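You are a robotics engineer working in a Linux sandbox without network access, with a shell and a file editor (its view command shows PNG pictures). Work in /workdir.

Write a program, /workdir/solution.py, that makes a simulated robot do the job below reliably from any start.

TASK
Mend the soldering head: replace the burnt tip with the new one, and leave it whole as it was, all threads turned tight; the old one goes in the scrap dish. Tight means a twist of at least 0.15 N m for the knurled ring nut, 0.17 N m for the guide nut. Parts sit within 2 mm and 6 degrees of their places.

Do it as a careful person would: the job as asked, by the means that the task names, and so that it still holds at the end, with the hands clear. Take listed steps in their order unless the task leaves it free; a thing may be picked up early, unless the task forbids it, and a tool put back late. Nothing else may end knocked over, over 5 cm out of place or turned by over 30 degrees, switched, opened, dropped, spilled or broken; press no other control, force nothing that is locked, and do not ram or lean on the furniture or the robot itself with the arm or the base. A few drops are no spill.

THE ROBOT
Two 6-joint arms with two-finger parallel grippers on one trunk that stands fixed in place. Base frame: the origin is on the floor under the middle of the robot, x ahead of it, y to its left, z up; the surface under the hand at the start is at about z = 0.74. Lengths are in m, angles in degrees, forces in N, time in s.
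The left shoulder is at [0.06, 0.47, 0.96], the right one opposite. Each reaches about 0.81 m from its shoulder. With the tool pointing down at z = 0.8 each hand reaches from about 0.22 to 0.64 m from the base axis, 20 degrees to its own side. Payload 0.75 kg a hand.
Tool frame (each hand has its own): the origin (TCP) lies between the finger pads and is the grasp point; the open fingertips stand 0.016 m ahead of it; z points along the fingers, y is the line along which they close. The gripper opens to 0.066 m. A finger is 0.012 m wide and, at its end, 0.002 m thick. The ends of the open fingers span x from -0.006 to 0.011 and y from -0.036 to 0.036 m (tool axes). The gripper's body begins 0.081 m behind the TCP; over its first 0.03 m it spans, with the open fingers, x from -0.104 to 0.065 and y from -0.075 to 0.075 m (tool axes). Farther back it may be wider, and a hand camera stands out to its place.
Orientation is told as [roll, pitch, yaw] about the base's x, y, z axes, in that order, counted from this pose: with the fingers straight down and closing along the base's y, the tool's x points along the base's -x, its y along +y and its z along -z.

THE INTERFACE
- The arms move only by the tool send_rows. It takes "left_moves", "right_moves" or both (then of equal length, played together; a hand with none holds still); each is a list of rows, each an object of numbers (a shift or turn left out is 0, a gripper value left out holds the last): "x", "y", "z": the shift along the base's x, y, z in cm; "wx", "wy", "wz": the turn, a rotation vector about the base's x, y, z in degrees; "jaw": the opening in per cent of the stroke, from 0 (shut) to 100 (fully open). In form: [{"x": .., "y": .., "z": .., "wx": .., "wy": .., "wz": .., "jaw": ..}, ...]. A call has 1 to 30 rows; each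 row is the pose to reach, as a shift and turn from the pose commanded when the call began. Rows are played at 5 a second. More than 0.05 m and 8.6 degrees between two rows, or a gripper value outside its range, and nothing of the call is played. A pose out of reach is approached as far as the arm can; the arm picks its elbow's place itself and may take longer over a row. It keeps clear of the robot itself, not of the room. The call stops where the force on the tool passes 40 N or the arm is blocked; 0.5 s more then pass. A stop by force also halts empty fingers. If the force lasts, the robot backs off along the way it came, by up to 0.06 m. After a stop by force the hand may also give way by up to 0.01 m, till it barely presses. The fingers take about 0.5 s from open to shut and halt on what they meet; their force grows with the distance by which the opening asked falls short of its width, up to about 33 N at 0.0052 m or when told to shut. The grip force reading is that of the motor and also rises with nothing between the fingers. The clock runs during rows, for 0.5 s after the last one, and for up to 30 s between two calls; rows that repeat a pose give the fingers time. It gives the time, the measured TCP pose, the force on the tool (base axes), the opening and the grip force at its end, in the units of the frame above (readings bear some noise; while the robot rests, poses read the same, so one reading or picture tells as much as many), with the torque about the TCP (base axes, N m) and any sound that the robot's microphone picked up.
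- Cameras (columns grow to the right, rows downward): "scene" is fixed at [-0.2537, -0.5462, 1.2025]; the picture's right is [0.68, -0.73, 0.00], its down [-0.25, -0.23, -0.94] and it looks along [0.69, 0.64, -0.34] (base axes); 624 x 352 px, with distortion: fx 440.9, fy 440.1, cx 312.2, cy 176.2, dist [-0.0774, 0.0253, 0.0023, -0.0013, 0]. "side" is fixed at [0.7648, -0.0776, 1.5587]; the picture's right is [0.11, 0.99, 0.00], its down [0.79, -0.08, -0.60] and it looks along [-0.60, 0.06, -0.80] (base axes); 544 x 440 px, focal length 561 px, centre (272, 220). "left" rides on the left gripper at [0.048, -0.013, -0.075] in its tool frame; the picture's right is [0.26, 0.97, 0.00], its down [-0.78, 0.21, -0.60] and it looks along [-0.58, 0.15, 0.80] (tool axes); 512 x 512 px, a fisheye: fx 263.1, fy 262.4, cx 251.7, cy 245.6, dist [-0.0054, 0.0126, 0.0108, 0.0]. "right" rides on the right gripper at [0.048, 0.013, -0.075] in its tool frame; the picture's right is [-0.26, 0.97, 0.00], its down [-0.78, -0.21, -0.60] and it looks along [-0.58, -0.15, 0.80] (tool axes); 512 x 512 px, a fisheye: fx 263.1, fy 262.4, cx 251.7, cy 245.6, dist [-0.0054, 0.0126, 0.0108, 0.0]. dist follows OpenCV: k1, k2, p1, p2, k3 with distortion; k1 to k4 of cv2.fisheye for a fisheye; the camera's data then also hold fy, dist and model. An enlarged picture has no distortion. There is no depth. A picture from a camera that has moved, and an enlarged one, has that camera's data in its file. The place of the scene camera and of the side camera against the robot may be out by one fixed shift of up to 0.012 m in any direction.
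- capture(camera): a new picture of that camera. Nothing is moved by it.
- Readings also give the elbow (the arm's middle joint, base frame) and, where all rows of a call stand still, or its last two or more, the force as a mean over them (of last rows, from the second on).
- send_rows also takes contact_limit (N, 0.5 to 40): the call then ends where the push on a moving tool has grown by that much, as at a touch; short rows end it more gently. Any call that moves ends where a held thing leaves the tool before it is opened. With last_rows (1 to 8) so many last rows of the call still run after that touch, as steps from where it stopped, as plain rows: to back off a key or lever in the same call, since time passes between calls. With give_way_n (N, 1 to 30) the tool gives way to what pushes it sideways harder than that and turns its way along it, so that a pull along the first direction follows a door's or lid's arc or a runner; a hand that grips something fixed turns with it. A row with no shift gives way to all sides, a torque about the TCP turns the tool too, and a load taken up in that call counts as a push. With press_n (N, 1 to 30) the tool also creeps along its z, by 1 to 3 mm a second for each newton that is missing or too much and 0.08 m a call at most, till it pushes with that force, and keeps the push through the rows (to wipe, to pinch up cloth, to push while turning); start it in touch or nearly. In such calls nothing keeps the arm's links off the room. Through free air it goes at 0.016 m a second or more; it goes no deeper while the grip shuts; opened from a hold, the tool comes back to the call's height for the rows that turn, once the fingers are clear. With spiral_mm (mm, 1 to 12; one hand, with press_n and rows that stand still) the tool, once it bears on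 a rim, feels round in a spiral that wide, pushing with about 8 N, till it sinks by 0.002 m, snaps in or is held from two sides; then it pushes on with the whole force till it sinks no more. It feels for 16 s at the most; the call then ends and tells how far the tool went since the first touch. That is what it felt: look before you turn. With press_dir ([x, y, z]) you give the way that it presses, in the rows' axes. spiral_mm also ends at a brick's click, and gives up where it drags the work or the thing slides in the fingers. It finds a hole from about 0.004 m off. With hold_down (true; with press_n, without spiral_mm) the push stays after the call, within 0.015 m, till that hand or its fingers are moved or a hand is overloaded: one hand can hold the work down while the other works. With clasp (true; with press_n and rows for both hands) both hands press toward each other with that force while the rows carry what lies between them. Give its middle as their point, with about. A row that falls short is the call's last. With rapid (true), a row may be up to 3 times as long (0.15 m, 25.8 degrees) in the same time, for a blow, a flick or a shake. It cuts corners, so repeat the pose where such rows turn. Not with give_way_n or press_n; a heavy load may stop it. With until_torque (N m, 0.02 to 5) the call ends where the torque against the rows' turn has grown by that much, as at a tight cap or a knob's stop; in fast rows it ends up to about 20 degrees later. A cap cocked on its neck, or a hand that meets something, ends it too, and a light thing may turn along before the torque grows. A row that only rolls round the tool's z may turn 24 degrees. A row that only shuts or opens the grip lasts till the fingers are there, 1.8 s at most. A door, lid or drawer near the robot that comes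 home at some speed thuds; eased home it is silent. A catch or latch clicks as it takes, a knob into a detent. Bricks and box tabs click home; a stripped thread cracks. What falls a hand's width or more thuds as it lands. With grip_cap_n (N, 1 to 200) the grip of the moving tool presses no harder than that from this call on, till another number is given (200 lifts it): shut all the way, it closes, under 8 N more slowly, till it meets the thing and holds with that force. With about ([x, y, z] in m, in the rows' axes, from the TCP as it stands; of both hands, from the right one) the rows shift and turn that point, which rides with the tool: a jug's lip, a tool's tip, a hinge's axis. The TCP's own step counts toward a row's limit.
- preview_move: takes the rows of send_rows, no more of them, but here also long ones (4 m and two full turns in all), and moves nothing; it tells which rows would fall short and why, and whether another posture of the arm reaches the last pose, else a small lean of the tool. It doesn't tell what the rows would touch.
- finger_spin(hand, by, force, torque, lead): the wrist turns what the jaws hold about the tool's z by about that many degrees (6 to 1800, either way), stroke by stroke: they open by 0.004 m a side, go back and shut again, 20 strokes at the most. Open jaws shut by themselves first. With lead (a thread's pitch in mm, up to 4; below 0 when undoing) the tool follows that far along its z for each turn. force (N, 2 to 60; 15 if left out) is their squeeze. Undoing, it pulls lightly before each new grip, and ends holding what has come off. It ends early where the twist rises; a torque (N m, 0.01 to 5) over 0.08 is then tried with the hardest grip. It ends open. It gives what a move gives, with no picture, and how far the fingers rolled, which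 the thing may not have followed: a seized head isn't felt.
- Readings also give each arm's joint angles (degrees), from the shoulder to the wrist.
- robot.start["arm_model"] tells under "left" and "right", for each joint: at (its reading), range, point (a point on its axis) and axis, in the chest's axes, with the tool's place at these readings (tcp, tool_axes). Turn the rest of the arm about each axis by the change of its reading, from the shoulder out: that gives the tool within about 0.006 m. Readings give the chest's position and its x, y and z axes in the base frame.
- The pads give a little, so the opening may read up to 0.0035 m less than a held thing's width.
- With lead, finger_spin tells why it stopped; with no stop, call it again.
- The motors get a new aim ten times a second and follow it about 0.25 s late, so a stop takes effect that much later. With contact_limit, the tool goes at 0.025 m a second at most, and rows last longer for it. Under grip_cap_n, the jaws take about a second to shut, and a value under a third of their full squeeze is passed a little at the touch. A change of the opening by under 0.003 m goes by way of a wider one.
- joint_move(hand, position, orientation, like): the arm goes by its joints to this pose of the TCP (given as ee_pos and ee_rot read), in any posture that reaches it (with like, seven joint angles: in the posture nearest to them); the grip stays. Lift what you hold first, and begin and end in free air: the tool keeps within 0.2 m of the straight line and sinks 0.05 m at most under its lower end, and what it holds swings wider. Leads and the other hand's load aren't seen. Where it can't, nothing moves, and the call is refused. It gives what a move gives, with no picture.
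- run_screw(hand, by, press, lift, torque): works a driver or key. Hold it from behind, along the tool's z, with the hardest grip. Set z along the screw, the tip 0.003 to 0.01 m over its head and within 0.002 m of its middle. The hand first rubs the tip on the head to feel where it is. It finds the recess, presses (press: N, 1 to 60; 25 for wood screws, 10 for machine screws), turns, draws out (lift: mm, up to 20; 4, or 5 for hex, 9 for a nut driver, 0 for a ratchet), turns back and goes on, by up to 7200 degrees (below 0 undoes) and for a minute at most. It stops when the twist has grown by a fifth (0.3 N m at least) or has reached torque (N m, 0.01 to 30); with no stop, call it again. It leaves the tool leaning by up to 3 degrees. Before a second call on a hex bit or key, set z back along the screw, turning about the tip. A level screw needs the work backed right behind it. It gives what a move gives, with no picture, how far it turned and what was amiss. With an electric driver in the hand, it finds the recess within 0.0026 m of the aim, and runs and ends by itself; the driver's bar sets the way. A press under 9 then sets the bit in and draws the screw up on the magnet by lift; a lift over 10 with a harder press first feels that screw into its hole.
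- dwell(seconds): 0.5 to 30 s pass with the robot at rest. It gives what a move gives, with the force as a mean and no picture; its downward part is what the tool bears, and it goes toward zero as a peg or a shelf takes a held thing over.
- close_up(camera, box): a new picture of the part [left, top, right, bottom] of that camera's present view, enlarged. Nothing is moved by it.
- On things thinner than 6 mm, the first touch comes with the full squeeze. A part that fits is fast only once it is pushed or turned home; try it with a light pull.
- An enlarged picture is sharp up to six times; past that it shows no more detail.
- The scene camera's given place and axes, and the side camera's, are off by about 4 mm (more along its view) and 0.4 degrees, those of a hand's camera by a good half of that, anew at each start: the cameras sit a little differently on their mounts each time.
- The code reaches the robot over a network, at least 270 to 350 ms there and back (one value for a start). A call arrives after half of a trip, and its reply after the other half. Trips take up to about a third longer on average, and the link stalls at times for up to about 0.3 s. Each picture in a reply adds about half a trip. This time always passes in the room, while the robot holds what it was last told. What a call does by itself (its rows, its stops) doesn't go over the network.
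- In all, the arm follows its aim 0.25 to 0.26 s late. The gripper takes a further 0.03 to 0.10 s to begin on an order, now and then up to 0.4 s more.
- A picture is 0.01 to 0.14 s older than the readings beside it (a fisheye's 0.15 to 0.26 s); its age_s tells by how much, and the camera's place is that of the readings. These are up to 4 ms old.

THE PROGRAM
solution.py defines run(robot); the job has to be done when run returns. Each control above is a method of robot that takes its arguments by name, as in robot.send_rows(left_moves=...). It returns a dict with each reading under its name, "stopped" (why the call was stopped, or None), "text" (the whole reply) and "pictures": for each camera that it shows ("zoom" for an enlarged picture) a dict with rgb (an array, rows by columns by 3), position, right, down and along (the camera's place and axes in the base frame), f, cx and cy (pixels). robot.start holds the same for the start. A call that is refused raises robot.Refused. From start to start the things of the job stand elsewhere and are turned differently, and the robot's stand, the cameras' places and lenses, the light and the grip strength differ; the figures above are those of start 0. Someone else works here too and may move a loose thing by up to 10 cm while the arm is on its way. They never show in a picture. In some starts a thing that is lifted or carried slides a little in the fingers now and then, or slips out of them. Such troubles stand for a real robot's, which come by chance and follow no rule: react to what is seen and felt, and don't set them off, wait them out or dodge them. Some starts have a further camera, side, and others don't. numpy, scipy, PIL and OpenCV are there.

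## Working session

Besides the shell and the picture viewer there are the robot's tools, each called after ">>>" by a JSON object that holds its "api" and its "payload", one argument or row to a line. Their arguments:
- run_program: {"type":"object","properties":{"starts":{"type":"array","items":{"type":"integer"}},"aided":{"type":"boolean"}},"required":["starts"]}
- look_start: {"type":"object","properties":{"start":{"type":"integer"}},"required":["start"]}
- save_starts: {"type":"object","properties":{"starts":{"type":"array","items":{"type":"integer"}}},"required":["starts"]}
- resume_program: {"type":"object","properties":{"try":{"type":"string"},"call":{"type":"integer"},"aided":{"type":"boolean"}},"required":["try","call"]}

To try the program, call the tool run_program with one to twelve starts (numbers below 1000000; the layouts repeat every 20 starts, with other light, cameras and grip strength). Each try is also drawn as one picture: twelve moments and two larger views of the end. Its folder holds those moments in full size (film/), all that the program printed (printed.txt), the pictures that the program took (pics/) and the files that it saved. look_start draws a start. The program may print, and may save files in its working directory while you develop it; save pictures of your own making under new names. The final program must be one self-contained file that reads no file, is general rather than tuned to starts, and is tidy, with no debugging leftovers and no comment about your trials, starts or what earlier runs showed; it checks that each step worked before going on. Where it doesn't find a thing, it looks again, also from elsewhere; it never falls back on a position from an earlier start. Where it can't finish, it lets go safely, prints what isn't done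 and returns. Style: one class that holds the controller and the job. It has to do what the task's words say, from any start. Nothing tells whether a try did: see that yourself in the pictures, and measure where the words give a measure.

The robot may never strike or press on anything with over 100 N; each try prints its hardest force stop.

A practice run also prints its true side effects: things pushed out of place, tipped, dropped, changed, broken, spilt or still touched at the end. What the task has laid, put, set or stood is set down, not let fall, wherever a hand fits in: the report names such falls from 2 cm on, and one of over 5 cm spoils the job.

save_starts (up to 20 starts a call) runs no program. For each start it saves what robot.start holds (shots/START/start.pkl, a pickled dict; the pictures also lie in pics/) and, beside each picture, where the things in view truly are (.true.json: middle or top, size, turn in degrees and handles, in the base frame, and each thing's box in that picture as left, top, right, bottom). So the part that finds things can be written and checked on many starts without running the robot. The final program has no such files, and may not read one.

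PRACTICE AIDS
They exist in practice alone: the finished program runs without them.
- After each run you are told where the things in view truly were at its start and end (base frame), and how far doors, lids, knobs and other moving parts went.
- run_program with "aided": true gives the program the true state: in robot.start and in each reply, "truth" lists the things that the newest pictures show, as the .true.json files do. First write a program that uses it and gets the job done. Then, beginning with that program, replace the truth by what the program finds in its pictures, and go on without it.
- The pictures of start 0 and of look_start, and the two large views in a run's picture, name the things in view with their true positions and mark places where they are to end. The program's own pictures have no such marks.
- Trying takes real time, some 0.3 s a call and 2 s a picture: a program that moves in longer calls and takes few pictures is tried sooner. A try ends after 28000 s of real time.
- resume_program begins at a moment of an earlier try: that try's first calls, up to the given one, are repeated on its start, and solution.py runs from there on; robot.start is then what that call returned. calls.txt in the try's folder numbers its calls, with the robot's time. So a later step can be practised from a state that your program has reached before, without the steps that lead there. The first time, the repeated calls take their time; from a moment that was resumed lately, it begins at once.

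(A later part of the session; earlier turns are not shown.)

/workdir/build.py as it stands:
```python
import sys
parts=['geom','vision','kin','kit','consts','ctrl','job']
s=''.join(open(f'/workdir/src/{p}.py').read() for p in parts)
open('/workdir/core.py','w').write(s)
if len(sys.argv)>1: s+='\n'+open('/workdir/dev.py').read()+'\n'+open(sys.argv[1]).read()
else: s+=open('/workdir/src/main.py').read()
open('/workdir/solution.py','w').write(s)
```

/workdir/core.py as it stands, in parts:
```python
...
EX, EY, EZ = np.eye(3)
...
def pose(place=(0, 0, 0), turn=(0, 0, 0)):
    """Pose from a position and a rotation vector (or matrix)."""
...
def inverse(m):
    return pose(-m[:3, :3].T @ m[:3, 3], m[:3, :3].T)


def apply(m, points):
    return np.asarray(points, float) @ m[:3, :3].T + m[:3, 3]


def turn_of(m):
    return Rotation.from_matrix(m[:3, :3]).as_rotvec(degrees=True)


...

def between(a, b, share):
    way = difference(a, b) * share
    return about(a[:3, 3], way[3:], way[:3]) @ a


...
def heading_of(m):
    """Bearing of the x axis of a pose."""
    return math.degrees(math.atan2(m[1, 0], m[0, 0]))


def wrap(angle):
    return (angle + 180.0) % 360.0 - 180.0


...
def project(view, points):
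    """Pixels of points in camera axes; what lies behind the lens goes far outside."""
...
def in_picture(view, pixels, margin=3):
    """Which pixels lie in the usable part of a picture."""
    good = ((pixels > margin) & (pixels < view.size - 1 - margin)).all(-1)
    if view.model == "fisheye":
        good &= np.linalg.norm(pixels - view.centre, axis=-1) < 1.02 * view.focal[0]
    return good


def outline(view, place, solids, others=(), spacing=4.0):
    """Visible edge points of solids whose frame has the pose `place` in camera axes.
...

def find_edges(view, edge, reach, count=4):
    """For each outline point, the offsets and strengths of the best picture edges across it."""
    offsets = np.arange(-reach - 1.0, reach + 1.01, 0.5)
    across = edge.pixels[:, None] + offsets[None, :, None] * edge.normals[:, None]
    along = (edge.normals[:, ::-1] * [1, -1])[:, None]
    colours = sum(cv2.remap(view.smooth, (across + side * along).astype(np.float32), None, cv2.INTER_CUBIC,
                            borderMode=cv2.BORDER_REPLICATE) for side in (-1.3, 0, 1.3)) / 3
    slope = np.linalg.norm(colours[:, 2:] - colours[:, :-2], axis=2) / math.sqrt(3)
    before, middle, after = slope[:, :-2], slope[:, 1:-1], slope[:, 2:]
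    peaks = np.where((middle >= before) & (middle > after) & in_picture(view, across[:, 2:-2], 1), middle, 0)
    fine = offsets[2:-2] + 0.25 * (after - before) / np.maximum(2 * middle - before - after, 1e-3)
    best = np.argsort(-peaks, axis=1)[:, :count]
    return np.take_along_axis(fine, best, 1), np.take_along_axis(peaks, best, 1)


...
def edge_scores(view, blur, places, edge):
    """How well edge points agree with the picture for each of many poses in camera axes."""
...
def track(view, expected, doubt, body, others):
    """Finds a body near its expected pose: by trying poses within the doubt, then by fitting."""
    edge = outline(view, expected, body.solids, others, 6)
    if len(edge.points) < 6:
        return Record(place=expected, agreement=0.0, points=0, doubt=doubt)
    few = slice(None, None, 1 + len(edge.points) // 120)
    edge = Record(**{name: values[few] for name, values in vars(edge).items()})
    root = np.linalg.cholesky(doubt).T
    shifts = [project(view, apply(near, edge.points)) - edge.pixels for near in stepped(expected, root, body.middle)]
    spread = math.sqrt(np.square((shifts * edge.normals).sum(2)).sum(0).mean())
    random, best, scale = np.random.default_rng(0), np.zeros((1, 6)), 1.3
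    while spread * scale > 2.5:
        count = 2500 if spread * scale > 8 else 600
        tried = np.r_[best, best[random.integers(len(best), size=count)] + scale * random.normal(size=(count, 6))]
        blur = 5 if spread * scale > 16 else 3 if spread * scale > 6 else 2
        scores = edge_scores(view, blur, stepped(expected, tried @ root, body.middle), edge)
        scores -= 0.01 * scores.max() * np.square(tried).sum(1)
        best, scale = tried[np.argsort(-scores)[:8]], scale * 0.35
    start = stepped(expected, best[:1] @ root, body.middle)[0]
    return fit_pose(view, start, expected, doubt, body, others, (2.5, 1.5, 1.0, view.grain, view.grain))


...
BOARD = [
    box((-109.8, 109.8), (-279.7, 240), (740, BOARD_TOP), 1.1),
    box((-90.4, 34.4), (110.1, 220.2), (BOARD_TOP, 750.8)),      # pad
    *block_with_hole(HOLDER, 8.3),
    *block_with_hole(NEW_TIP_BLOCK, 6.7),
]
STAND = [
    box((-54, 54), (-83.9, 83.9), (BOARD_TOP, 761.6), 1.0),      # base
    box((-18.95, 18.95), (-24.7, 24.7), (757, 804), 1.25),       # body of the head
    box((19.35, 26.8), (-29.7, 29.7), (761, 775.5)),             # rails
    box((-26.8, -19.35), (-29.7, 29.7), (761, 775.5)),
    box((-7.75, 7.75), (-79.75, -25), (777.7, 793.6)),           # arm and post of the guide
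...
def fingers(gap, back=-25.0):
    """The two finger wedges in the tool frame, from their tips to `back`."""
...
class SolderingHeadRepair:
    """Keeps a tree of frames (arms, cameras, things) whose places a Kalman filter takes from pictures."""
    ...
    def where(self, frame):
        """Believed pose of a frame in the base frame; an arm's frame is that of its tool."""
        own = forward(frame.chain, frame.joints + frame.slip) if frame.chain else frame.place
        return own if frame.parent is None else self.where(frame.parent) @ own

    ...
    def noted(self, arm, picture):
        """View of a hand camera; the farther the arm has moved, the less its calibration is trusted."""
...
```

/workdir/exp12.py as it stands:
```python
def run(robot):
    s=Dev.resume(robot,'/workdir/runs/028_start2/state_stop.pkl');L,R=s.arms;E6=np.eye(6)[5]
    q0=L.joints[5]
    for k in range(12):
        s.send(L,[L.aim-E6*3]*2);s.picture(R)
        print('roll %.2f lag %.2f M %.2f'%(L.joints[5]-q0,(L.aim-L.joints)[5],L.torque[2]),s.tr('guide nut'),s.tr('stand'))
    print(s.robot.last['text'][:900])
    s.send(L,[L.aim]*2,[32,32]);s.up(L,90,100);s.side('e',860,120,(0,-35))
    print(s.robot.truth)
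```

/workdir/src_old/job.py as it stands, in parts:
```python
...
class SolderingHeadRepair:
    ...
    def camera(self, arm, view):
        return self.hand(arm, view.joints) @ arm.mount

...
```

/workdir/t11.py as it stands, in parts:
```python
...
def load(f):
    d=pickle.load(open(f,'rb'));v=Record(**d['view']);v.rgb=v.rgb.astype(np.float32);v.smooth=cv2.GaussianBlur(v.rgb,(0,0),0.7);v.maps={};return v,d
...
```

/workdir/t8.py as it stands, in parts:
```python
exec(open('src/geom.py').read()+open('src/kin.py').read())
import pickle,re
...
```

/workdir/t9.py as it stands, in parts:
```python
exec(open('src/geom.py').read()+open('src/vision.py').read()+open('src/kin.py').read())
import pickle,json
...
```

```bash
cd /workdir; cat runs/029_start2/printed.txt | cut -c1-1500 | head -70
```

```text
roll -0.49 lag -3.01 M 0.25 guide nut: [ -8. -74. 865.] yaw -171.0 tilt 0 stand: [ -4.  -4. 809.] yaw -93.0 tilt 0
roll -3.08 lag -3.42 M 0.34 guide nut: [ -8. -74. 865.] yaw -173.0 tilt 0 stand: [ -4.  -4. 809.] yaw -93.0 tilt 0
roll -5.83 lag -3.68 M 0.31 guide nut: [ -8. -74. 865.] yaw -176.0 tilt 0 stand: [ -4.  -4. 809.] yaw -93.0 tilt 0
roll -8.93 lag -3.58 M 0.36 guide nut: [ -8. -74. 865.] yaw -178.0 tilt 0 stand: [ -4.  -4. 809.] yaw -93.0 tilt 0
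roll -11.36 lag -4.14 M 0.44 guide nut: [ -8. -74. 865.] yaw 180.0 tilt 0 stand: [ -4.  -4. 809.] yaw -93.0 tilt 0
roll -14.27 lag -4.23 M 0.42 guide nut: [ -8. -74. 865.] yaw 178.0 tilt 0 stand: [ -4.  -4. 809.] yaw -93.0 tilt 0
roll -17.70 lag -3.80 M 0.41 guide nut: [ -8. -74. 865.] yaw 177.0 tilt 0 stand: [ -4.  -4. 809.] yaw -93.0 tilt 0
roll -20.40 lag -4.10 M 0.43 guide nut: [ -8. -74. 865.] yaw 176.0 tilt 0 stand: [ -4.  -4. 809.] yaw -93.0 tilt 0
roll -23.84 lag -3.66 M 0.40 guide nut: [ -8. -74. 865.] yaw 176.0 tilt 0 stand: [ -4.  -4. 809.] yaw -93.0 tilt 0
roll -26.43 lag -4.07 M 0.37 guide nut: [ -8. -74. 865.] yaw 175.0 tilt 0 stand: [ -4.  -4. 809.] yaw -93.0 tilt 0
roll -29.81 lag -3.69 M 0.37 guide nut: [ -7. -74. 865.] yaw 174.0 tilt 0 stand: [ -4.  -4. 809.] yaw -93.0 tilt 0
roll -31.89 lag -4.61 M 0.47 guide nut: [ -7. -74. 865.] yaw 174.0 tilt 0 stand: [ -4.  -4. 809.] yaw -93.0 tilt 0
t: 1466.5
left_ee_pos: [0.3456, 0.028, 0.8821]
left_ee_rot: [-2.8, 1.9, -97.3]
left_contact_force: [-2.9, 4.2, 1.8]
left_wrist_torque: [-0.02, -0.33, 0.47]
left_finger_gap: 0.0231
left_gripper_force: 32.9
left_joint angles: [56.8, 41.8, 0.0, 60.3, 0.8, 81.3, -40.7]
left_elbow: [0.1939, 0.2661, 1.1439]
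right_ee_pos: [0.2186, -0.0254, 0.9017]
right_ee_rot: [-0.1, -59.7, 50.4]
right_contact_force: [-0.6, -0.9, -0.7]
right_wrist_torque: [-0.01, 0.01, 0.0]
right_finger_gap: 0.066
right_gripper_force: 0.1
right_joint angles: [81.2, 13.7, 0.0, 127.8, -120.9, 31.1, 141.6]
right_elbow: [0.0798, -0.343, 1.237]
left joints allow a turn about the tool's z of: [130.0, -220.0]
chest position: [-0.0002, 0.0003, 0.9599]
chest axes: [[1.0, 0.0, 0.0001], [0.0, 1.0, -0.0001], [-0.0001, 0.0001, 1.0]]
 670 up         tcp [ -8.39 -74.63 965.31] z [0.02 1.05] hd -98.9 gap 32.1 F [ 1.9 -4.5  0.3] M [-0.01 -0.06  0.04] g 0.0
{'new tip': {'name': 'new tip', 'centre': [0.401, -0.091, 0.778], 'size': [0.012, 0.012, 0.06], 'yaw': -90.0, 'tilt': 0, 'foot_top_z': [0.748, 0.808]}, 'tip sleeve': {'name': 'tip sleeve', 'centre': [0.346, 0.086, 0.852], 'size': [0.015, 0.014, 0.036], 'yaw': -93.0, 'tilt': 0, 'foot_top_z': [0.834, 0.87]}, 'wire guide': {'name': 'wire guide', 'centre': [0.344, 0.044, 0.878], 'size': [0.079, 0.018, 0.06], 'yaw': -92.0, 'tilt': 0, 'foot_top_z': [0.848, 0.908]}, 'knurled ring nut': {'name': 'knurled ring nut', 'centre': [0.346, 0.086, 0.833], 'size': [0.026, 0.025, 0.016], 'yaw': 67.0, 'tilt': 0, 'foot_top_z': [0.825, 0.841]}, 'guide nut': {'name': 'guide nut', 'centre': [0.343, 0.016, 0.865], 'size': [0.025, 0.024, 0.014], 'yaw': 173.0, 'tilt': 0, 'foot_top_z': [0.858, 0.872]}, 'burnt tip': {'name': 'burnt tip', 'centre': [0.346, 0.086, 0.862], 'size': [0.012, 0.012, 0.06], 'yaw': -93.0, 'tilt': 0, 'foot_top_z': [0.832, 0.892]}, 'service stand': {'name': 'service stand', 'centre': [0.346, 0.086, 0.809], 'size': [0.17, 0.11, 0.122], 'yaw': -93.0, 'tilt': 0, 'foot_top_z': [0.748, 0.87]}, 'brown kit board': {'name': 'brown kit board', 'centre': [0.351, 0.069, 0.751], 'size': [0.52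, 0.22, 0.022], 'yaw': -90.0, 'tilt': 0, 'foot_top_z': [0.74, 0.762]}, 'scrap dish': {'name': 'scrap dish', 'centre': [0.331, -0.124, 0.758], 'size': [0.1, 0.07, 0.02], 'yaw': 86.0, 'tilt': 0, 'foot_top_z': [0.748, 0.768]}, 'soldering head leaflet': {'name': 'soldering head leaflet', 'centre': [0.613, -0.
```

```bash
cd /workdir; for r in 022 023 025 026 027 028 029; do d=runs/${r}_start2; echo $r $(ls -l --time-style=full-iso $d | awk '{print $7}' | sort | sed -n '2p;$p' | tr '\n' ' ') $(wc -l < $d/calls.txt) $(ls $d/pics | grep -c png); done; ls -l --time-style=full-iso runs/028_start2/*.p* | awk '{print $7,$9}' | sort | head -40; python - <<'EOF'
import json,pickle,numpy as np
for k in range(20):
    t={}
    for c in ('left','right','scene'):
        d=json.load(open(f'shots/{k}/pics/000_{c}.true.json'))
        for x in (d if isinstance(d,list) else d.get('things',d.get('truth'))):
            if 'centre' in x:t[x['name']]=x
    h=np.array(t['burnt tip']['centre'][:2])*1000
    l=t['soldering head leaflet'];d=t['scrap dish']
    s=pickle.load(open(f'shots/{k}/start.pkl','rb'))
    print(k,h,'leaflet',np.array(l['centre'][:2])*1000-h,l['yaw'],'dish',np.array(d['centre'][:2])*1000-h,d['yaw'],d['foot_top_z'],sorted(s['pictures']),[n for n in t if n not in('new tip','tip sleeve','wire guide','knurled ring nut','guide nut','burnt tip','service stand','brown kit board','scrap dish','soldering head leaflet')])
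print({k:v for k,v in s['arm_model']['right'].items()})
EOF
```

```text
022 00:00:00.000000000 00:37:14.639823386 448 32
023 00:00:00.000000000 00:43:20.087838800 441 12
025 00:00:00.000000000 00:56:10.783871306 479 16
026 00:00:00.000000000 01:06:23.019897129 529 30
027 00:00:00.000000000 01:13:44.711915759 534 16
028 00:00:00.000000000 01:26:52.211948975 644 26
029 00:00:00.000000000 01:49:42.664006778 672 14
00:00:00.000000000 runs/028_start2/film.png
01:14:33.970660023 runs/028_start2/solution.py
01:17:08.035924335 runs/028_start2/d0539_p0.png
01:17:08.042442943 runs/028_start2/v0539_p0.pkl
01:17:10.043924420 runs/028_start2/d0540_p0z.png
01:17:10.051557690 runs/028_start2/v0540_p0z.pkl
01:17:19.535924820 runs/028_start2/d0545_p1.png
01:17:19.541585668 runs/028_start2/v0545_p1.pkl
01:17:21.527924904 runs/028_start2/d0546_p1z.png
01:17:21.532689242 runs/028_start2/v0546_p1z.pkl
01:17:39.767925674 runs/028_start2/d0551_d.png
01:17:39.775571781 runs/028_start2/v0551_d.pkl
01:17:41.875925762 runs/028_start2/d0552_dz.png
01:17:41.880498106 runs/028_start2/v0552_dz.pkl
01:17:48.743926052 runs/028_start2/d0554_e.png
01:17:48.748071118 runs/028_start2/v0554_e.pkl
01:17:51.415926165 runs/028_start2/d0555_ez.png
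01:17:51.423344982 runs/028_start2/v0555_ez.pkl
01:17:58.695926472 runs/028_start2/d0558_f.png
01:17:58.700920767 runs/028_start2/v0558_f.pkl
01:18:01.243926579 runs/028_start2/d0559_fz.png
01:18:01.252039152 runs/028_start2/v0559_fz.pkl
01:18:03.603680574 runs/028_start2/state_over.pkl
01:18:10.127926954 runs/028_start2/d0562_sg.png
01:18:10.136003406 runs/028_start2/v0562_sg.pkl
01:18:13.139927081 runs/028_start2/d0563_sgz.png
01:18:13.144442198 runs/028_start2/v0563_sgz.pkl
01:18:20.723927401 runs/028_start2/d0565_sg.png
01:18:20.730208484 runs/028_start2/v0565_sg.pkl
01:18:23.563927521 runs/028_start2/d0566_sgz.png
01:18:23.568219793 runs/028_start2/v0566_sgz.pkl
01:18:26.774453297 runs/028_start2/state_on.pkl
01:25:00.590986196 runs/028_start2/state_k27.pkl
01:25:45.494476133 runs/028_start2/state_stop.pkl
0 [350.  40.] leaflet [239. -37.] -92.0 dish [  25. -274.] 52.0 [0.748, 0.768] ['left', 'right', 'scene', 'side'] []
1 [400.  40.] leaflet [287. -56.] -81.0 dish [  35. -258.] 25.0 [0.748, 0.768] ['left', 'right', 'scene', 'side'] []
2 [350.  90.] leaflet [ 263. -101.] -93.0 dish [ -20. -213.] 86.0 [0.748, 0.768] ['left', 'right', 'scene', 'side'] []
3 [350. 240.] leaflet [286. -83.] -99.0 dish [  59. -281.] 127.0 [0.74, 0.776] ['left', 'right', 'scene', 'side'] []
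4 [400.  90.] leaflet [279. -36.] -97.0 dish [  56. -272.] 94.0 [0.748, 0.768] ['left', 'right', 'scene', 'side'] []
5 [400.  90.] leaflet [267.  44.] -92.0 dish [ -29. -169.] 75.0 [0.748, 0.768] ['left', 'right', 'scene', 'side'] []
6 [400. 190.] leaflet [267. -99.] -85.0 dish [ -45. -185.] -90.0 [0.748, 0.768] ['left', 'right', 'scene', 'side'] []
7 [400. 190.] leaflet [279. -26.] -103.0 dish [  34. -254.] 10.0 [0.748, 0.768] ['left', 'right', 'scene', 'side'] []
8 [350. 140.] leaflet [250. -68.] -86.0 dish [  50. -278.] 88.0 [0.748, 0.768] ['left', 'right', 'scene', 'side'] []
9 [400.  90.] leaflet [225.  37.] -91.0 dish [ -35. -227.] 38.0 [0.748, 0.768] ['left', 'right', 'scene', 'side'] []
10 [350.  90.] leaflet [254.  80.] -89.0 dish [ -18. -152.] -96.0 [0.748, 0.768] ['left', 'right', 'scene', 'side'] []
11 [450.  90.] leaflet [254. -16.] -83.0 dish [ -45. -185.] -90.0 [0.748, 0.768] ['left', 'right', 'scene', 'side'] []
12 [400.  90.] leaflet [304. -68.] -99.0 dish [ -45. -185.] -90.0 [0.748, 0.768] ['left', 'right', 'scene', 'side'] []
13 [400.  90.] leaflet [289. -18.] -89.0 dish [ -35. -203.] -164.0 [0.748, 0.768] ['left', 'right', 'scene', 'side'] []
14 [400. 190.] leaflet [254.  18.] -97.0 dish [ -45. -185.] -90.0 [0.748, 0.768] ['left', 'right', 'scene', 'side'] []
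15 [400. 190.] leaflet [289. -25.] -94.0 dish [ -33. -184.] 28.0 [0.748, 0.768] ['left', 'right', 'scene', 'side'] []
16 [350.  90.] leaflet [ 254. -111.] -98.0 dish [ -45. -185.] -90.0 [0.748, 0.768] ['left', 'right', 'scene', 'side'] []Traceback (most recent call last):
  File "<stdin>", line 9, in <module>
KeyError: 'soldering head leaflet'
```

```bash
cd /workdir; for d in runs/005_start* runs/006_start*; do echo $d $(ls -l --time-style=full-iso $d $d/pics | awk '{print $7}' | grep -v '^00:00:00' | grep : | sort | sed -n '1p;2p;$p' | tr '\n' ' ') $(wc -l < $d/calls.txt); done; tail -5 runs/028_start2/calls.txt | cut -c1-200; nproc; ps aux | head -20; python - <<'EOF'
import pickle
s=pickle.load(open('/workdir/shots/0/start.pkl','rb'))
print(s['arm_model']['right']);print(s['arm_model']['left'])
print({k:v for k,v in s['pictures']['left'].items() if k!='rgb'})
EOF
```

```text
runs/005_start17 20:22:51.518404368 20:23:55.141485545 20:24:06.042866657 43
runs/005_start4 20:22:51.368379871 20:23:51.374866038 20:24:02.722866517 43
runs/005_start7 20:22:51.588346118 20:23:55.002981146 20:24:06.206866664 43
runs/006_start0 20:27:38.425379180 20:27:39.128279722 20:30:12.282882104 105
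runs/006_start2 20:27:40.179057384 20:27:40.898875719 20:30:21.242882482 105
runs/006_start24 20:27:39.188467646 20:27:39.892177919 20:30:07.682881910 105
640 1436.0 s capture
641 1440.1 s send_rows
642 1441.6 s send_rows
643 1442.0 s capture
644 1443.6 s dwell
2
USER       PID %CPU %MEM    VSZ   RSS TTY      STAT START   TIME COMMAND
root         1  0.2  0.3  65556 13364 ?        S<Ll Dec22   0:50 /process_api --firecracker-init --addr 0.0.0.0:2024 --max-ws-buffer-size 32768 --block-local-connections --log-vsock-port 5002 --control-vsock-port 5001 --listen-vsock-port 2024 --tcp-readiness-only --auth-required
root         2  0.0  0.0      0     0 ?        S    Dec22   0:00 [kthreadd]
root         3  0.0  0.0      0     0 ?        S    Dec22   0:00 [pool_workqueue_release]
root         4  0.0  0.0      0     0 ?        I<   Dec22   0:00 [kworker/R-rcu_gp]
root         5  0.0  0.0      0     0 ?        I<   Dec22   0:00 [kworker/R-sync_wq]
root         6  0.0  0.0      0     0 ?        I<   Dec22   0:00 [kworker/R-kvfree_rcu_reclaim]
root         7  0.0  0.0      0     0 ?        I<   Dec22   0:00 [kworker/R-slub_flushwq]
root         8  0.0  0.0      0     0 ?        I<   Dec22   0:00 [kworker/R-netns]
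root        10  0.0  0.0      0     0 ?        I<   Dec22   0:00 [kworker/0:0H-kblockd]
root        13  0.0  0.0      0     0 ?        I<   Dec22   0:00 [kworker/R-mm_percpu_wq]
root        14  0.0  0.0      0     0 ?        S    Dec22   0:00 [ksoftirqd/0]
root        15  0.0  0.0      0     0 ?        R    Dec22   0:01 [rcu_preempt]
root        16  0.0  0.0      0     0 ?        S    Dec22   0:00 [rcu_exp_par_gp_kthread_worker/0]
root        17  0.0  0.0      0     0 ?        S    Dec22   0:00 [rcu_exp_gp_kthread_worker]
root        18  0.0  0.0      0     0 ?        S    Dec22   0:00 [migration/0]
root        19  0.0  0.0      0     0 ?        I<   Dec22   0:00 [kworker/R-vmap_drain]
root        20  0.0  0.0      0     0 ?        I<   Dec22   0:00 [kworker/R-vmap_drain_helpers]
root        21  0.0  0.0      0     0 ?        S    Dec22   0:00 [cpuhp/0]
root        22  0.0  0.0      0     0 ?        S    Dec22   0:00 [cpuhp/1]
{'at': [51.21, 11.98, 0.0, 76.51, -0.01, 92.32, 50.86], 'range': [[-175.0, 175.0], [-104.0, 70.0], [0.0, 0.0], [2.0, 178.0], [-175.0, 175.0], [-105.0, 126.0], [-175.0, 175.0]], 'point': [[0.06, -0.47, -0.048], [0.06, -0.47, 0.0], [0.06, -0.47, 0.0], [0.1355, -0.3761, 0.2811], [0.2608, -0.2202, 0.2864], [0.3234, -0.1423, 0.289], [0.3225, -0.1435, 0.1843]], 'axis': [[0.0, 0.0, 1.0], [-0.7794, 0.6265, 0.0], [0.0, 0.0, 0.0], [-0.7794, 0.6265, 0.0], [0.6262, 0.7792, 0.0264], [-0.7794, 0.6265, -0.0002], [-0.0087, -0.0111, -0.9999]], 'slides': [False, False, False, False, False, False, False], 'tcp': [0.3217, -0.1445, 0.0893], 'tool_axes': [[-1.0, -0.0053, 0.0079], [-0.0054, 0.9999, -0.0111], [-0.0079, -0.0111, -0.9999]]}
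{'at': [60.34, 14.26, 0.0, 68.84, -0.07, 97.65, 60.15], 'range': [[-175.0, 175.0], [-104.0, 70.0], [0.0, 0.0], [2.0, 178.0], [-175.0, 175.0], [-105.0, 126.0], [-175.0, 175.0]], 'point': [[0.06, 0.47, -0.0481], [0.06, 0.47, 0.0], [0.06, 0.47, 0.0], [0.1251, 0.3556, 0.2761], [0.2234, 0.1831, 0.3001], [0.2725, 0.0969, 0.3121], [0.272, 0.0981, 0.2074]], 'axis': [[0.0, 0.0, -1.0], [0.8689, 0.4949, 0.0], [0.0, 0.0, 0.0], [0.8689, 0.4949, 0.0], [-0.4913, 0.8626, -0.1201], [0.8689, 0.495, 0.0012], [0.0054, -0.012, 0.9999]], 'slides': [False, False, False, False, False, False, False], 'tcp': [0.2715, 0.0993, 0.1124], 'tool_axes': [[-1.0, 0.0023, 0.0047], [0.0023, 0.9999, 0.012], [-0.0046, 0.012, -0.9999]]}
{'position': array([0.2239, 0.086 , 1.1478]), 'right': array([-0.2549,  0.9669,  0.0114]), 'down': array([0.7788, 0.1983, 0.5952]), 'along': array([ 0.5732,  0.1606, -0.8035]), 'f': 263.1, 'cx': 251.7, 'cy': 245.6, 'fy': 262.4, 'dist': array([-0.0054,  0.0126,  0.0108,  0.    ]), 'model': 'fisheye', 'age_s': 0.174}
```

```bash
cd /workdir; python - <<'EOF'
import json,pickle,numpy as np,cv2
ims=[]
for k in range(20):
    s=pickle.load(open(f'shots/{k}/start.pkl','rb'))
    for c in ('right',):
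        d=json.load(open(f'shots/{k}/pics/000_{c}.true.json'))
        L=d if isinstance(d,list) else d.get('things',d.get('truth'))
        x=[x for x in L if x['name']=='scrap dish' and 'box' in x]
        if not x: print(k,'none');continue
        b=x[0]['box'];u,v=(b[0]+b[2])//2,(b[1]+b[3])//2
        im=np.pad(s['pictures'][c]['rgb'],((70,70),(70,70),(0,0)))[int(v):int(v)+140,int(u):int(u)+140,::-1]
        im=cv2.resize(im,None,fx=2.2,fy=2.2,interpolation=cv2.INTER_CUBIC);cv2.putText(im,str(k),(5,20),0,0.7,(0,255,0),2);ims.append(im)
while len(ims)%5:ims.append(ims[0]*0)
cv2.imwrite('v/a.png',np.vstack([np.hstack(ims[i:i+5]) for i in range(0,len(ims),5)]))
EOF
```

```text
(no output)
```

View /workdir/v/a.png

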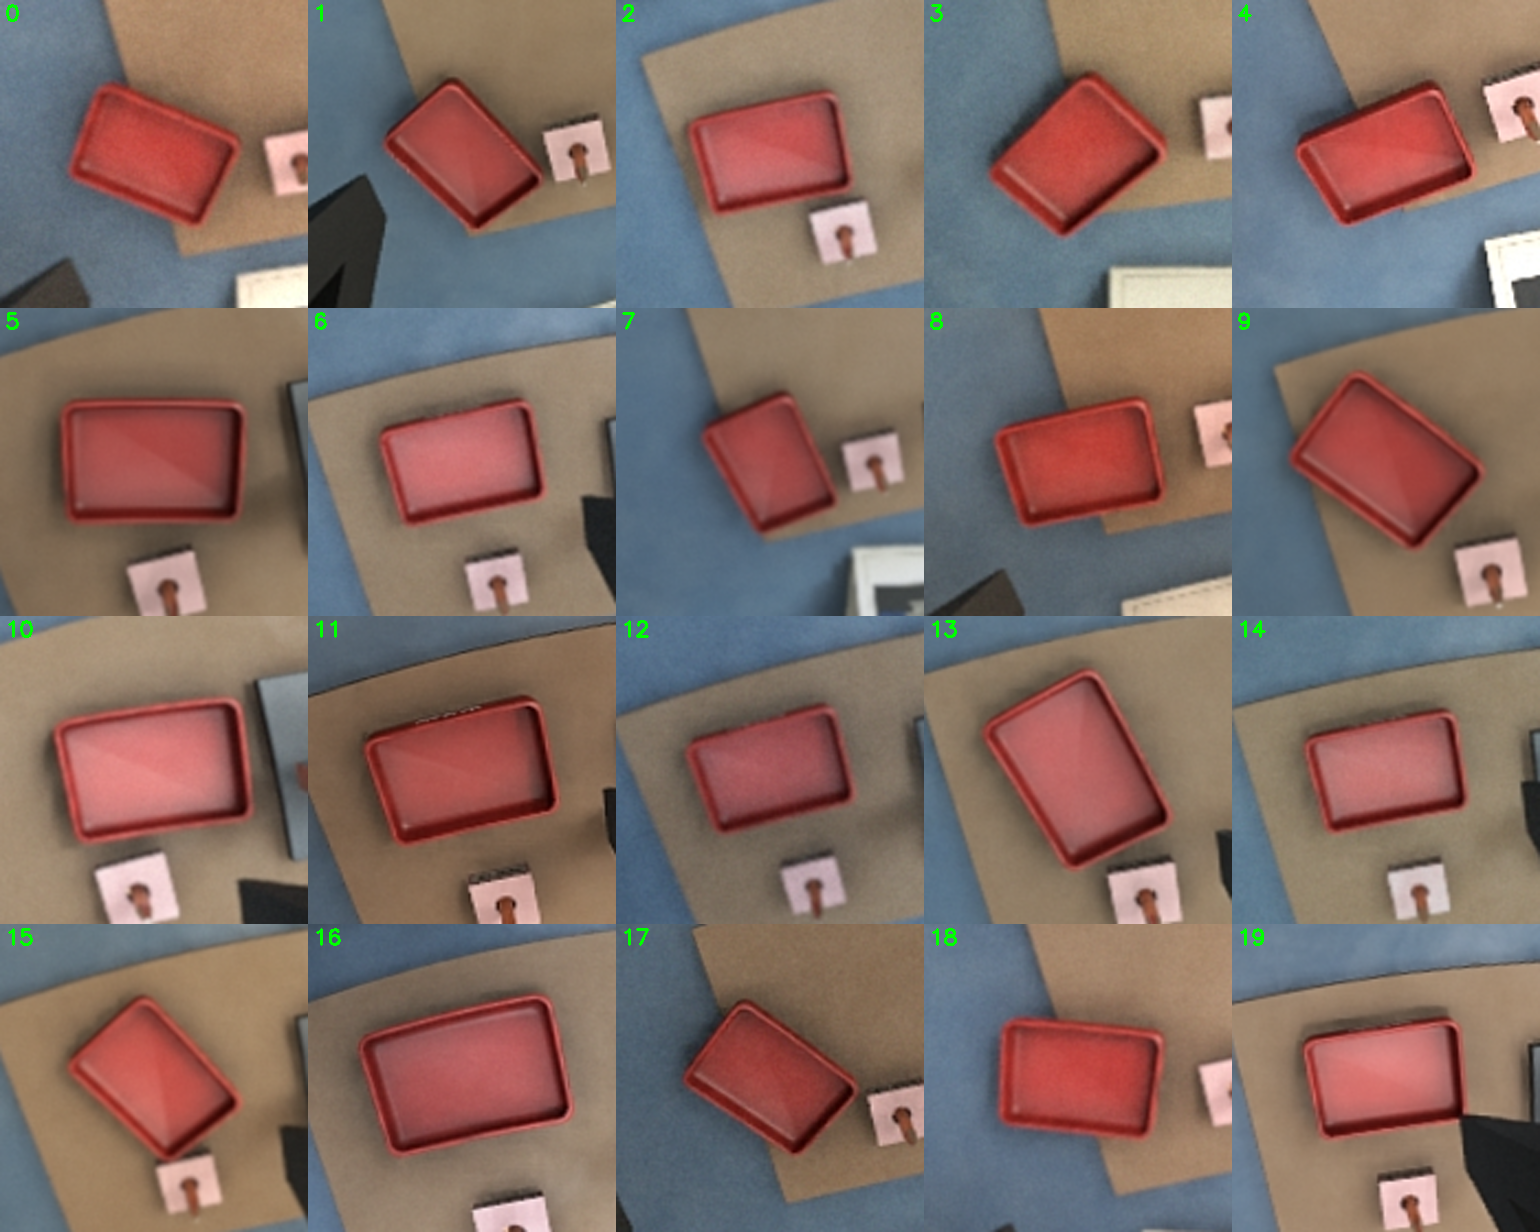

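```bash
cd /workdir; rm -rf src_old; cp -r src src_old; python - <<'EOF'
import re
g=open('src/geom.py').read()
g+='''

def clearance(points, solids):
    """Lower bound of the distance of each point from the solids."""
    least = np.full(len(points), np.inf)
    for solid in solids:
        own = apply(inverse(solid.frame), points)
        if solid.kind == "box":
            least = np.minimum(least, (own @ solid.normals.T - solid.levels).max(1) - solid.bevel)
            continue
        radius, z = np.hypot(own[:, 0], own[:, 1]), own[:, 2]
        for (r0, z0), (r1, z1) in zip(solid.profile, solid.profile[1:]):
            least = np.minimum(least, np.maximum(radius - max(r0, r1), np.maximum(z0 - z, z - z1)))
    return least


def lattice(xs, ys, zs=(0,)):
    return np.stack(np.meshgrid(xs, ys, zs), -1).reshape(-1, 3).astype(float)
'''
g=g.replace('''def between(a, b, share):''','''def spun(place, angles=range(0, 360, 15)):
    """Copies of a pose, turned about its own z axis."""
    return [place @ pose(turn=angle * EZ) for angle in angles]


def raised(place, lift):
    return pose(lift * EZ) @ place


def between(a, b, share):''')
open('src/geom.py','w').write(g)

v=open('src/vision.py').read()
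v=v.replace('''    few = slice(None, None, 1 + len(edge.points) // 120)
    edge = Record(**{name: values[few] for name, values in vars(edge).items()})
''','''    edge = thinned(edge)
''')
v=v.replace('''def find_edges(''','''def thinned(edge, most=120):
    few = slice(None, None, 1 + len(edge.points) // most)
    return Record(**{name: values[few] for name, values in vars(edge).items()})


def find_edges(''')
v+='''

def search(view, back, places, tile, step, doubt, body, others):
    """Best fit of a body that lies near one of the places, each standing for a level square tile.

    `back` leads from the axes of the places to those of the camera.
    """
    across = np.arange(-tile / 2, tile / 2, step) + step / 2
    shifts = np.array([back @ pose(shift) for shift in lattice(across, across)])
    found = []
    for place in places:
        edge = outline(view, back @ place, body.solids, others, 6)
        if len(edge.points) > 10:
            few = thinned(edge)
            scores = edge_scores(view, 3, shifts @ place, few) * math.sqrt(len(edge.points)) / len(few.points)
            found.append((scores.max(), shifts[scores.argmax()] @ place))
    found.sort(key=lambda pair: -pair[0])
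    fits = [track(view, place, doubt, body, others) for _, place in found[:6]]
    return max(fits, key=lambda fit: fit.agreement * fit.points ** 0.25, default=None)


def red_patch(view, back, around, reach=320, step=2):
    """Pose and sides of the largest red rectangle on the level plane through a point, and its fill."""
    across = np.arange(-reach, reach, step)
    pixels = project(view, apply(back, around + lattice(across, across))).reshape(len(across), -1, 2)
    red, green, blue = cv2.remap(view.smooth, pixels.astype(np.float32), None, cv2.INTER_LINEAR).transpose(2, 0, 1)
    mask = (red - 2 * green + blue > 0.13 * (red + green + blue)) & (red > 1.25 * blue + 10) & in_picture(view, pixels)
    mask = cv2.morphologyEx(mask.astype(np.uint8), cv2.MORPH_OPEN, np.ones((2, 2), np.uint8))
    contours = cv2.findContours(mask, cv2.RETR_EXTERNAL, cv2.CHAIN_APPROX_SIMPLE)[0]
    if not contours:
        return None
    middle, sides, angle = cv2.minAreaRect(max(contours, key=cv2.contourArea))
    place = pose(around + np.r_[np.array(middle) * step - reach, 0], (angle + 90 * (sides[0] < sides[1])) * EZ)
    return Record(place=place, sides=np.sort(sides)[::-1] * step)
'''
open('src/vision.py','w').write(v)
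EOF
cat > t14.py <<'EOF'
import sys,pickle,json,time,os
os.system('python build.py exp12.py')
exec(open('core.py').read())
np.set_printoptions(linewidth=200,suppress=True,precision=1)
for k in range(20):
    st=pickle.load(open(f'shots/{k}/start.pkl','rb'))
    t={}
    for c in ('left','right','scene'):
        d=json.load(open(f'shots/{k}/pics/000_{c}.true.json'))
        for x in (d if isinstance(d,list) else d.get('things',d.get('truth'))):
            if 'centre' in x:t[x['name']]=x
    h=np.array(t['burnt tip']['centre'])*[1000,1000,0];D=np.array(t['scrap dish']['centre'])*1000
    s=SolderingHeadRepair(Record(start=st))
    for a in s.arms:
        v=s.noted(a,st['pictures'][a.name]);back=inverse(s.where(a.camera));t0=time.process_time()
        kit=Record(solids=BOARD+STAND,middle=np.array([0,0,760.]))
        places=[pose(p,y*EZ) for p in lattice([300,400,500],[-100,0,100,200,300]) for y in (-8,-4,0,4,8)]
        f=search(v,back,places,100,6,np.diag(np.square([6,6,6,3,3,2.])),kit,[(back@s.where(a),fingers(66,-70))])
        p=s.where(a.camera)@f.place
        r=red_patch(v,back,np.array([400,-100,762.]))
        print(k,a.name,'ag %.2f n %d'%(f.agreement,f.points),apply(p,(0,0,760))-h,turn_of(p),'%.1fs'%(time.process_time()-t0),'dish',None if r is None else (r.place[:3,3]-D,r.sides,round(wrap(2*(heading_of(r.place)-t['scrap dish']['yaw']))/2)))
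EOF
OMP_NUM_THREADS=1 python t14.py
```

```text
0 left ag 0.70 n 754 [  4.3   3.7 758.8] [ 1.1 -0.8 -2.7] 1.8s dish (array([-10.1,  10.1,   4. ]), array([103. ,  81.2]), -4)
0 right ag 0.56 n 681 [ 13.5  -2.1 762.8] [-0.2 -0.7 -2.5] 1.6s dish (array([ 4. , -3.2,  4. ]), array([104.5,  79.1]), -3)
1 left ag 0.64 n 830 [-12.1  -7.6 758.8] [-2.8  2.5 -0. ] 1.1s dish (array([ -4.9, -13.4,   4. ]), array([104.7,  92. ]), 3)
1 right ag 0.69 n 626 [ 10.7 -24.7 749.9] [-3.  -0.3 -1.2] 0.9s dish (array([  9.2, -24.8,   4. ]), array([104.2,  78.6]), 0)
2 left ag 0.68 n 556 [-10.3   6.  762.4] [-0.2  2.8 -0.8] 1.0s dish None
2 right ag 0.58 n 633 [  1.5  15.  768.4] [ 1.1 -1.3  1.6] 0.9s dish (array([12., 14.,  4.]), array([102.,  76.]), 4)
3 left ag 0.69 n 615 [  9.6  -6.1 757. ] [-1.  -1.   1.1] 0.9s dish (array([ 5., 98.,  4.]), array([4., 2.]), 53)
3 right ag 0.55 n 536 [ 20.8  12.7 767.5] [ 2.5 -2.5 -3.7] 1.3s dish (array([ 3.2, 11.7,  4. ]), array([101.9,  76.5]), -6)
4 left ag 0.66 n 697 [ -9.3 -19.3 759.6] [-3.   0.5  1.5] 1.5s dish (array([  7.6, -25.8,   4. ]), array([122.7,  82.6]), 3)
4 right ag 0.64 n 587 [-16.    5.  756.4] [-0.4 -2.2  6.6] 1.2s dish (array([17.8, 14. ,  4. ]), array([105.1,  78.8]), 7)
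5 left ag 0.68 n 767 [-14.8 -19.6 761. ] [-3.9  2.   1.5] 1.2s dish (array([ -4.5, -28.1,   4. ]), array([116.4,  78.9]), 3)
5 right ag 0.62 n 647 [ 16.6 -15.  753.7] [-3.4 -4.   0.4] 1.1s dish (array([ 20.9, -13.5,   4. ]), array([103.8,  75.7]), 1)
6 left ag 0.68 n 734 [  3.3 -10.5 760.8] [-1.7 -0.8 -0. ] 1.0s dish (array([7., 0., 4.]), array([90., 72.]), 0)
6 right ag 0.71 n 476 [  7.   -1.3 757.9] [ 0.4 -0.2  0.2] 1.1s dish (array([9., 0., 4.]), array([98., 72.]), 0)
7 left ag 0.65 n 769 [ 12.7   2.7 760.2] [ 1.4 -2.1 -0.6] 1.1s dish (array([10.1,  9.3,  4. ]), array([103. ,  79.5]), -3)
7 right ag 0.52 n 579 [-23.7  -8.9 754.4] [-0.2  2.8  1.4] 1.1s dish (array([-19.2,  -6.2,   4. ]), array([102. ,  72.2]), 1)
8 left ag 0.60 n 815 [ -6.  -11.4 760. ] [-2.   1.   1.9] 1.3s dish (array([ 7., -8.,  4.]), array([104.,  74.]), 2)
8 right ag 0.59 n 680 [ 10.2  -3.7 755.9] [-0.4 -0.1 -2.7] 1.2s dish (array([-1. , -4.3,  4. ]), array([105.1,  74.7]), -2)
9 left ag 0.69 n 800 [ -5.5   4.8 755.3] [ 1.8  0.5 -6.6] 1.3s dish (array([-29.5,  22.5,   4. ]), array([94.7, 77.9]), -7)
9 right ag 0.59 n 640 [ 12.7   2.9 764.7] [ 0.1 -3.2 -0.9] 1.2s dish (array([12.2,  4.9,  4. ]), array([104.2,  75. ]), -2)
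10 left ag 0.64 n 872 [  1.  -10.8 763.8] [-1.4 -1.  -0.9] 1.7s dish (array([11.8,  1.3,  4. ]), array([112.,  46.]), 43)
10 right ag 0.58 n 662 [  0.3  -5.8 751.4] [-1.4 -2.3  2.5] 1.4s dish (array([ 8., -5.,  4.]), array([102.,  72.]), 6)
11 left ag 0.71 n 594 [ -0.2   6.  757.8] [ 2.1 -0.4 -2.5] 1.3s dish (array([-9.3, 15.5,  4. ]), array([104.7,  73.8]), -3)
11 right ag 0.68 n 516 [-16.2   0.7 756.4] [0.5 2.4 1.1] 1.3s dish (array([-11.,   2.,   4.]), array([102.,  72.]), 0)
12 left ag 0.65 n 765 [ -6.4 -24.7 762. ] [-4.6  1.1  2.3] 1.4s dish (array([  7.8, -37.4,   4. ]), array([120.5,  76.5]), 2)
12 right ag 0.63 n 517 [ -5.9   6.5 756.9] [0.5 0.8 2.3] 1.3s dish (array([1.7, 6.3, 4. ]), array([101.3,  72.4]), 2)
13 left ag 0.69 n 665 [  9.4 -15.8 765.1] [-1.7 -2.3  0.7] 1.3s dish (array([ 16.5, -21.2,   4. ]), array([106.6,  86.3]), 0)
13 right ag 0.65 n 591 [  5.5   3.5 760.7] [ 0.4 -1.  -0.9] 1.4s dish (array([5.1, 5.7, 4. ]), array([103.8,  71.5]), 0)
14 left ag 0.72 n 691 [ 15.8  21.3 744.4] [ 4.1 -2.9 -1.1] 1.2s dish (array([17., 55.,  4.]), array([88., 64.]), 0)
14 right ag 0.68 n 481 [ 16.6 -14.1 753. ] [-1.  -1.2 -2.4] 1.3s dish (array([  9.1, -10.3,   4. ]), array([99.9, 71.7]), -2)
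15 left ag 0.65 n 736 [ -6.    4.3 758.3] [ 0.4  1.6 -0.3] 1.3s dish (array([25.2, 29.1,  4. ]), array([84.2, 42.1]), -77)
15 right ag 0.60 n 600 [-26.6  -6.7 756.6] [0.7 4.2 1.4] 1.3s dish (array([-20.6,  -5.8,   4. ]), array([103.2,  73.2]), 2)
16 left ag 0.71 n 699 [  8.   -2.1 762.3] [ 0.1 -1.5  0.8] 1.4s dish (array([12., -2.,  4.]), array([106.,  74.]), 0)
16 right ag 0.65 n 684 [ -0.8   7.7 764.1] [ 2.1  1.2 -1.5] 1.5s dish (array([-3., 11.,  4.]), array([100.,  72.]), 0)
17 left ag 0.64 n 681 [  7.9   1.9 760. ] [ 0.9 -1.9  0.1] 1.3s dish (array([7.1, 8.4, 4. ]), array([103.2,  83.8]), -2)
17 right ag 0.65 n 604 [-25.9  -6.7 749.8] [0.2 4.5 1. ] 1.2s dish (array([-21.9,  -3.2,   4. ]), array([100.9,  72.1]), 2)
18 left ag 0.70 n 423 [-25.5 -21.9 780.2] [-4.1  6.1  3.2] 1.2s dish None
18 right ag 0.57 n 672 [  0.3   3.7 760.6] [ 0.8  0.3 -0.9] 1.3s dish (array([-2.4,  5.3,  4. ]), array([103.2,  74.9]), -2)
19 left ag 0.68 n 750 [  9.   -6.5 759.9] [-1.  -1.2  2.2] 1.3s dish (array([18.6, -7.8,  4. ]), array([111.6,  74.2]), 2)
19 right ag 0.72 n 475 [  5.5  -6.1 765.2] [ 0.4  0.7 -3.1] 1.3s dish (array([-0.6, -1.3,  4. ]), array([103.7,  74.5]), -3)
```

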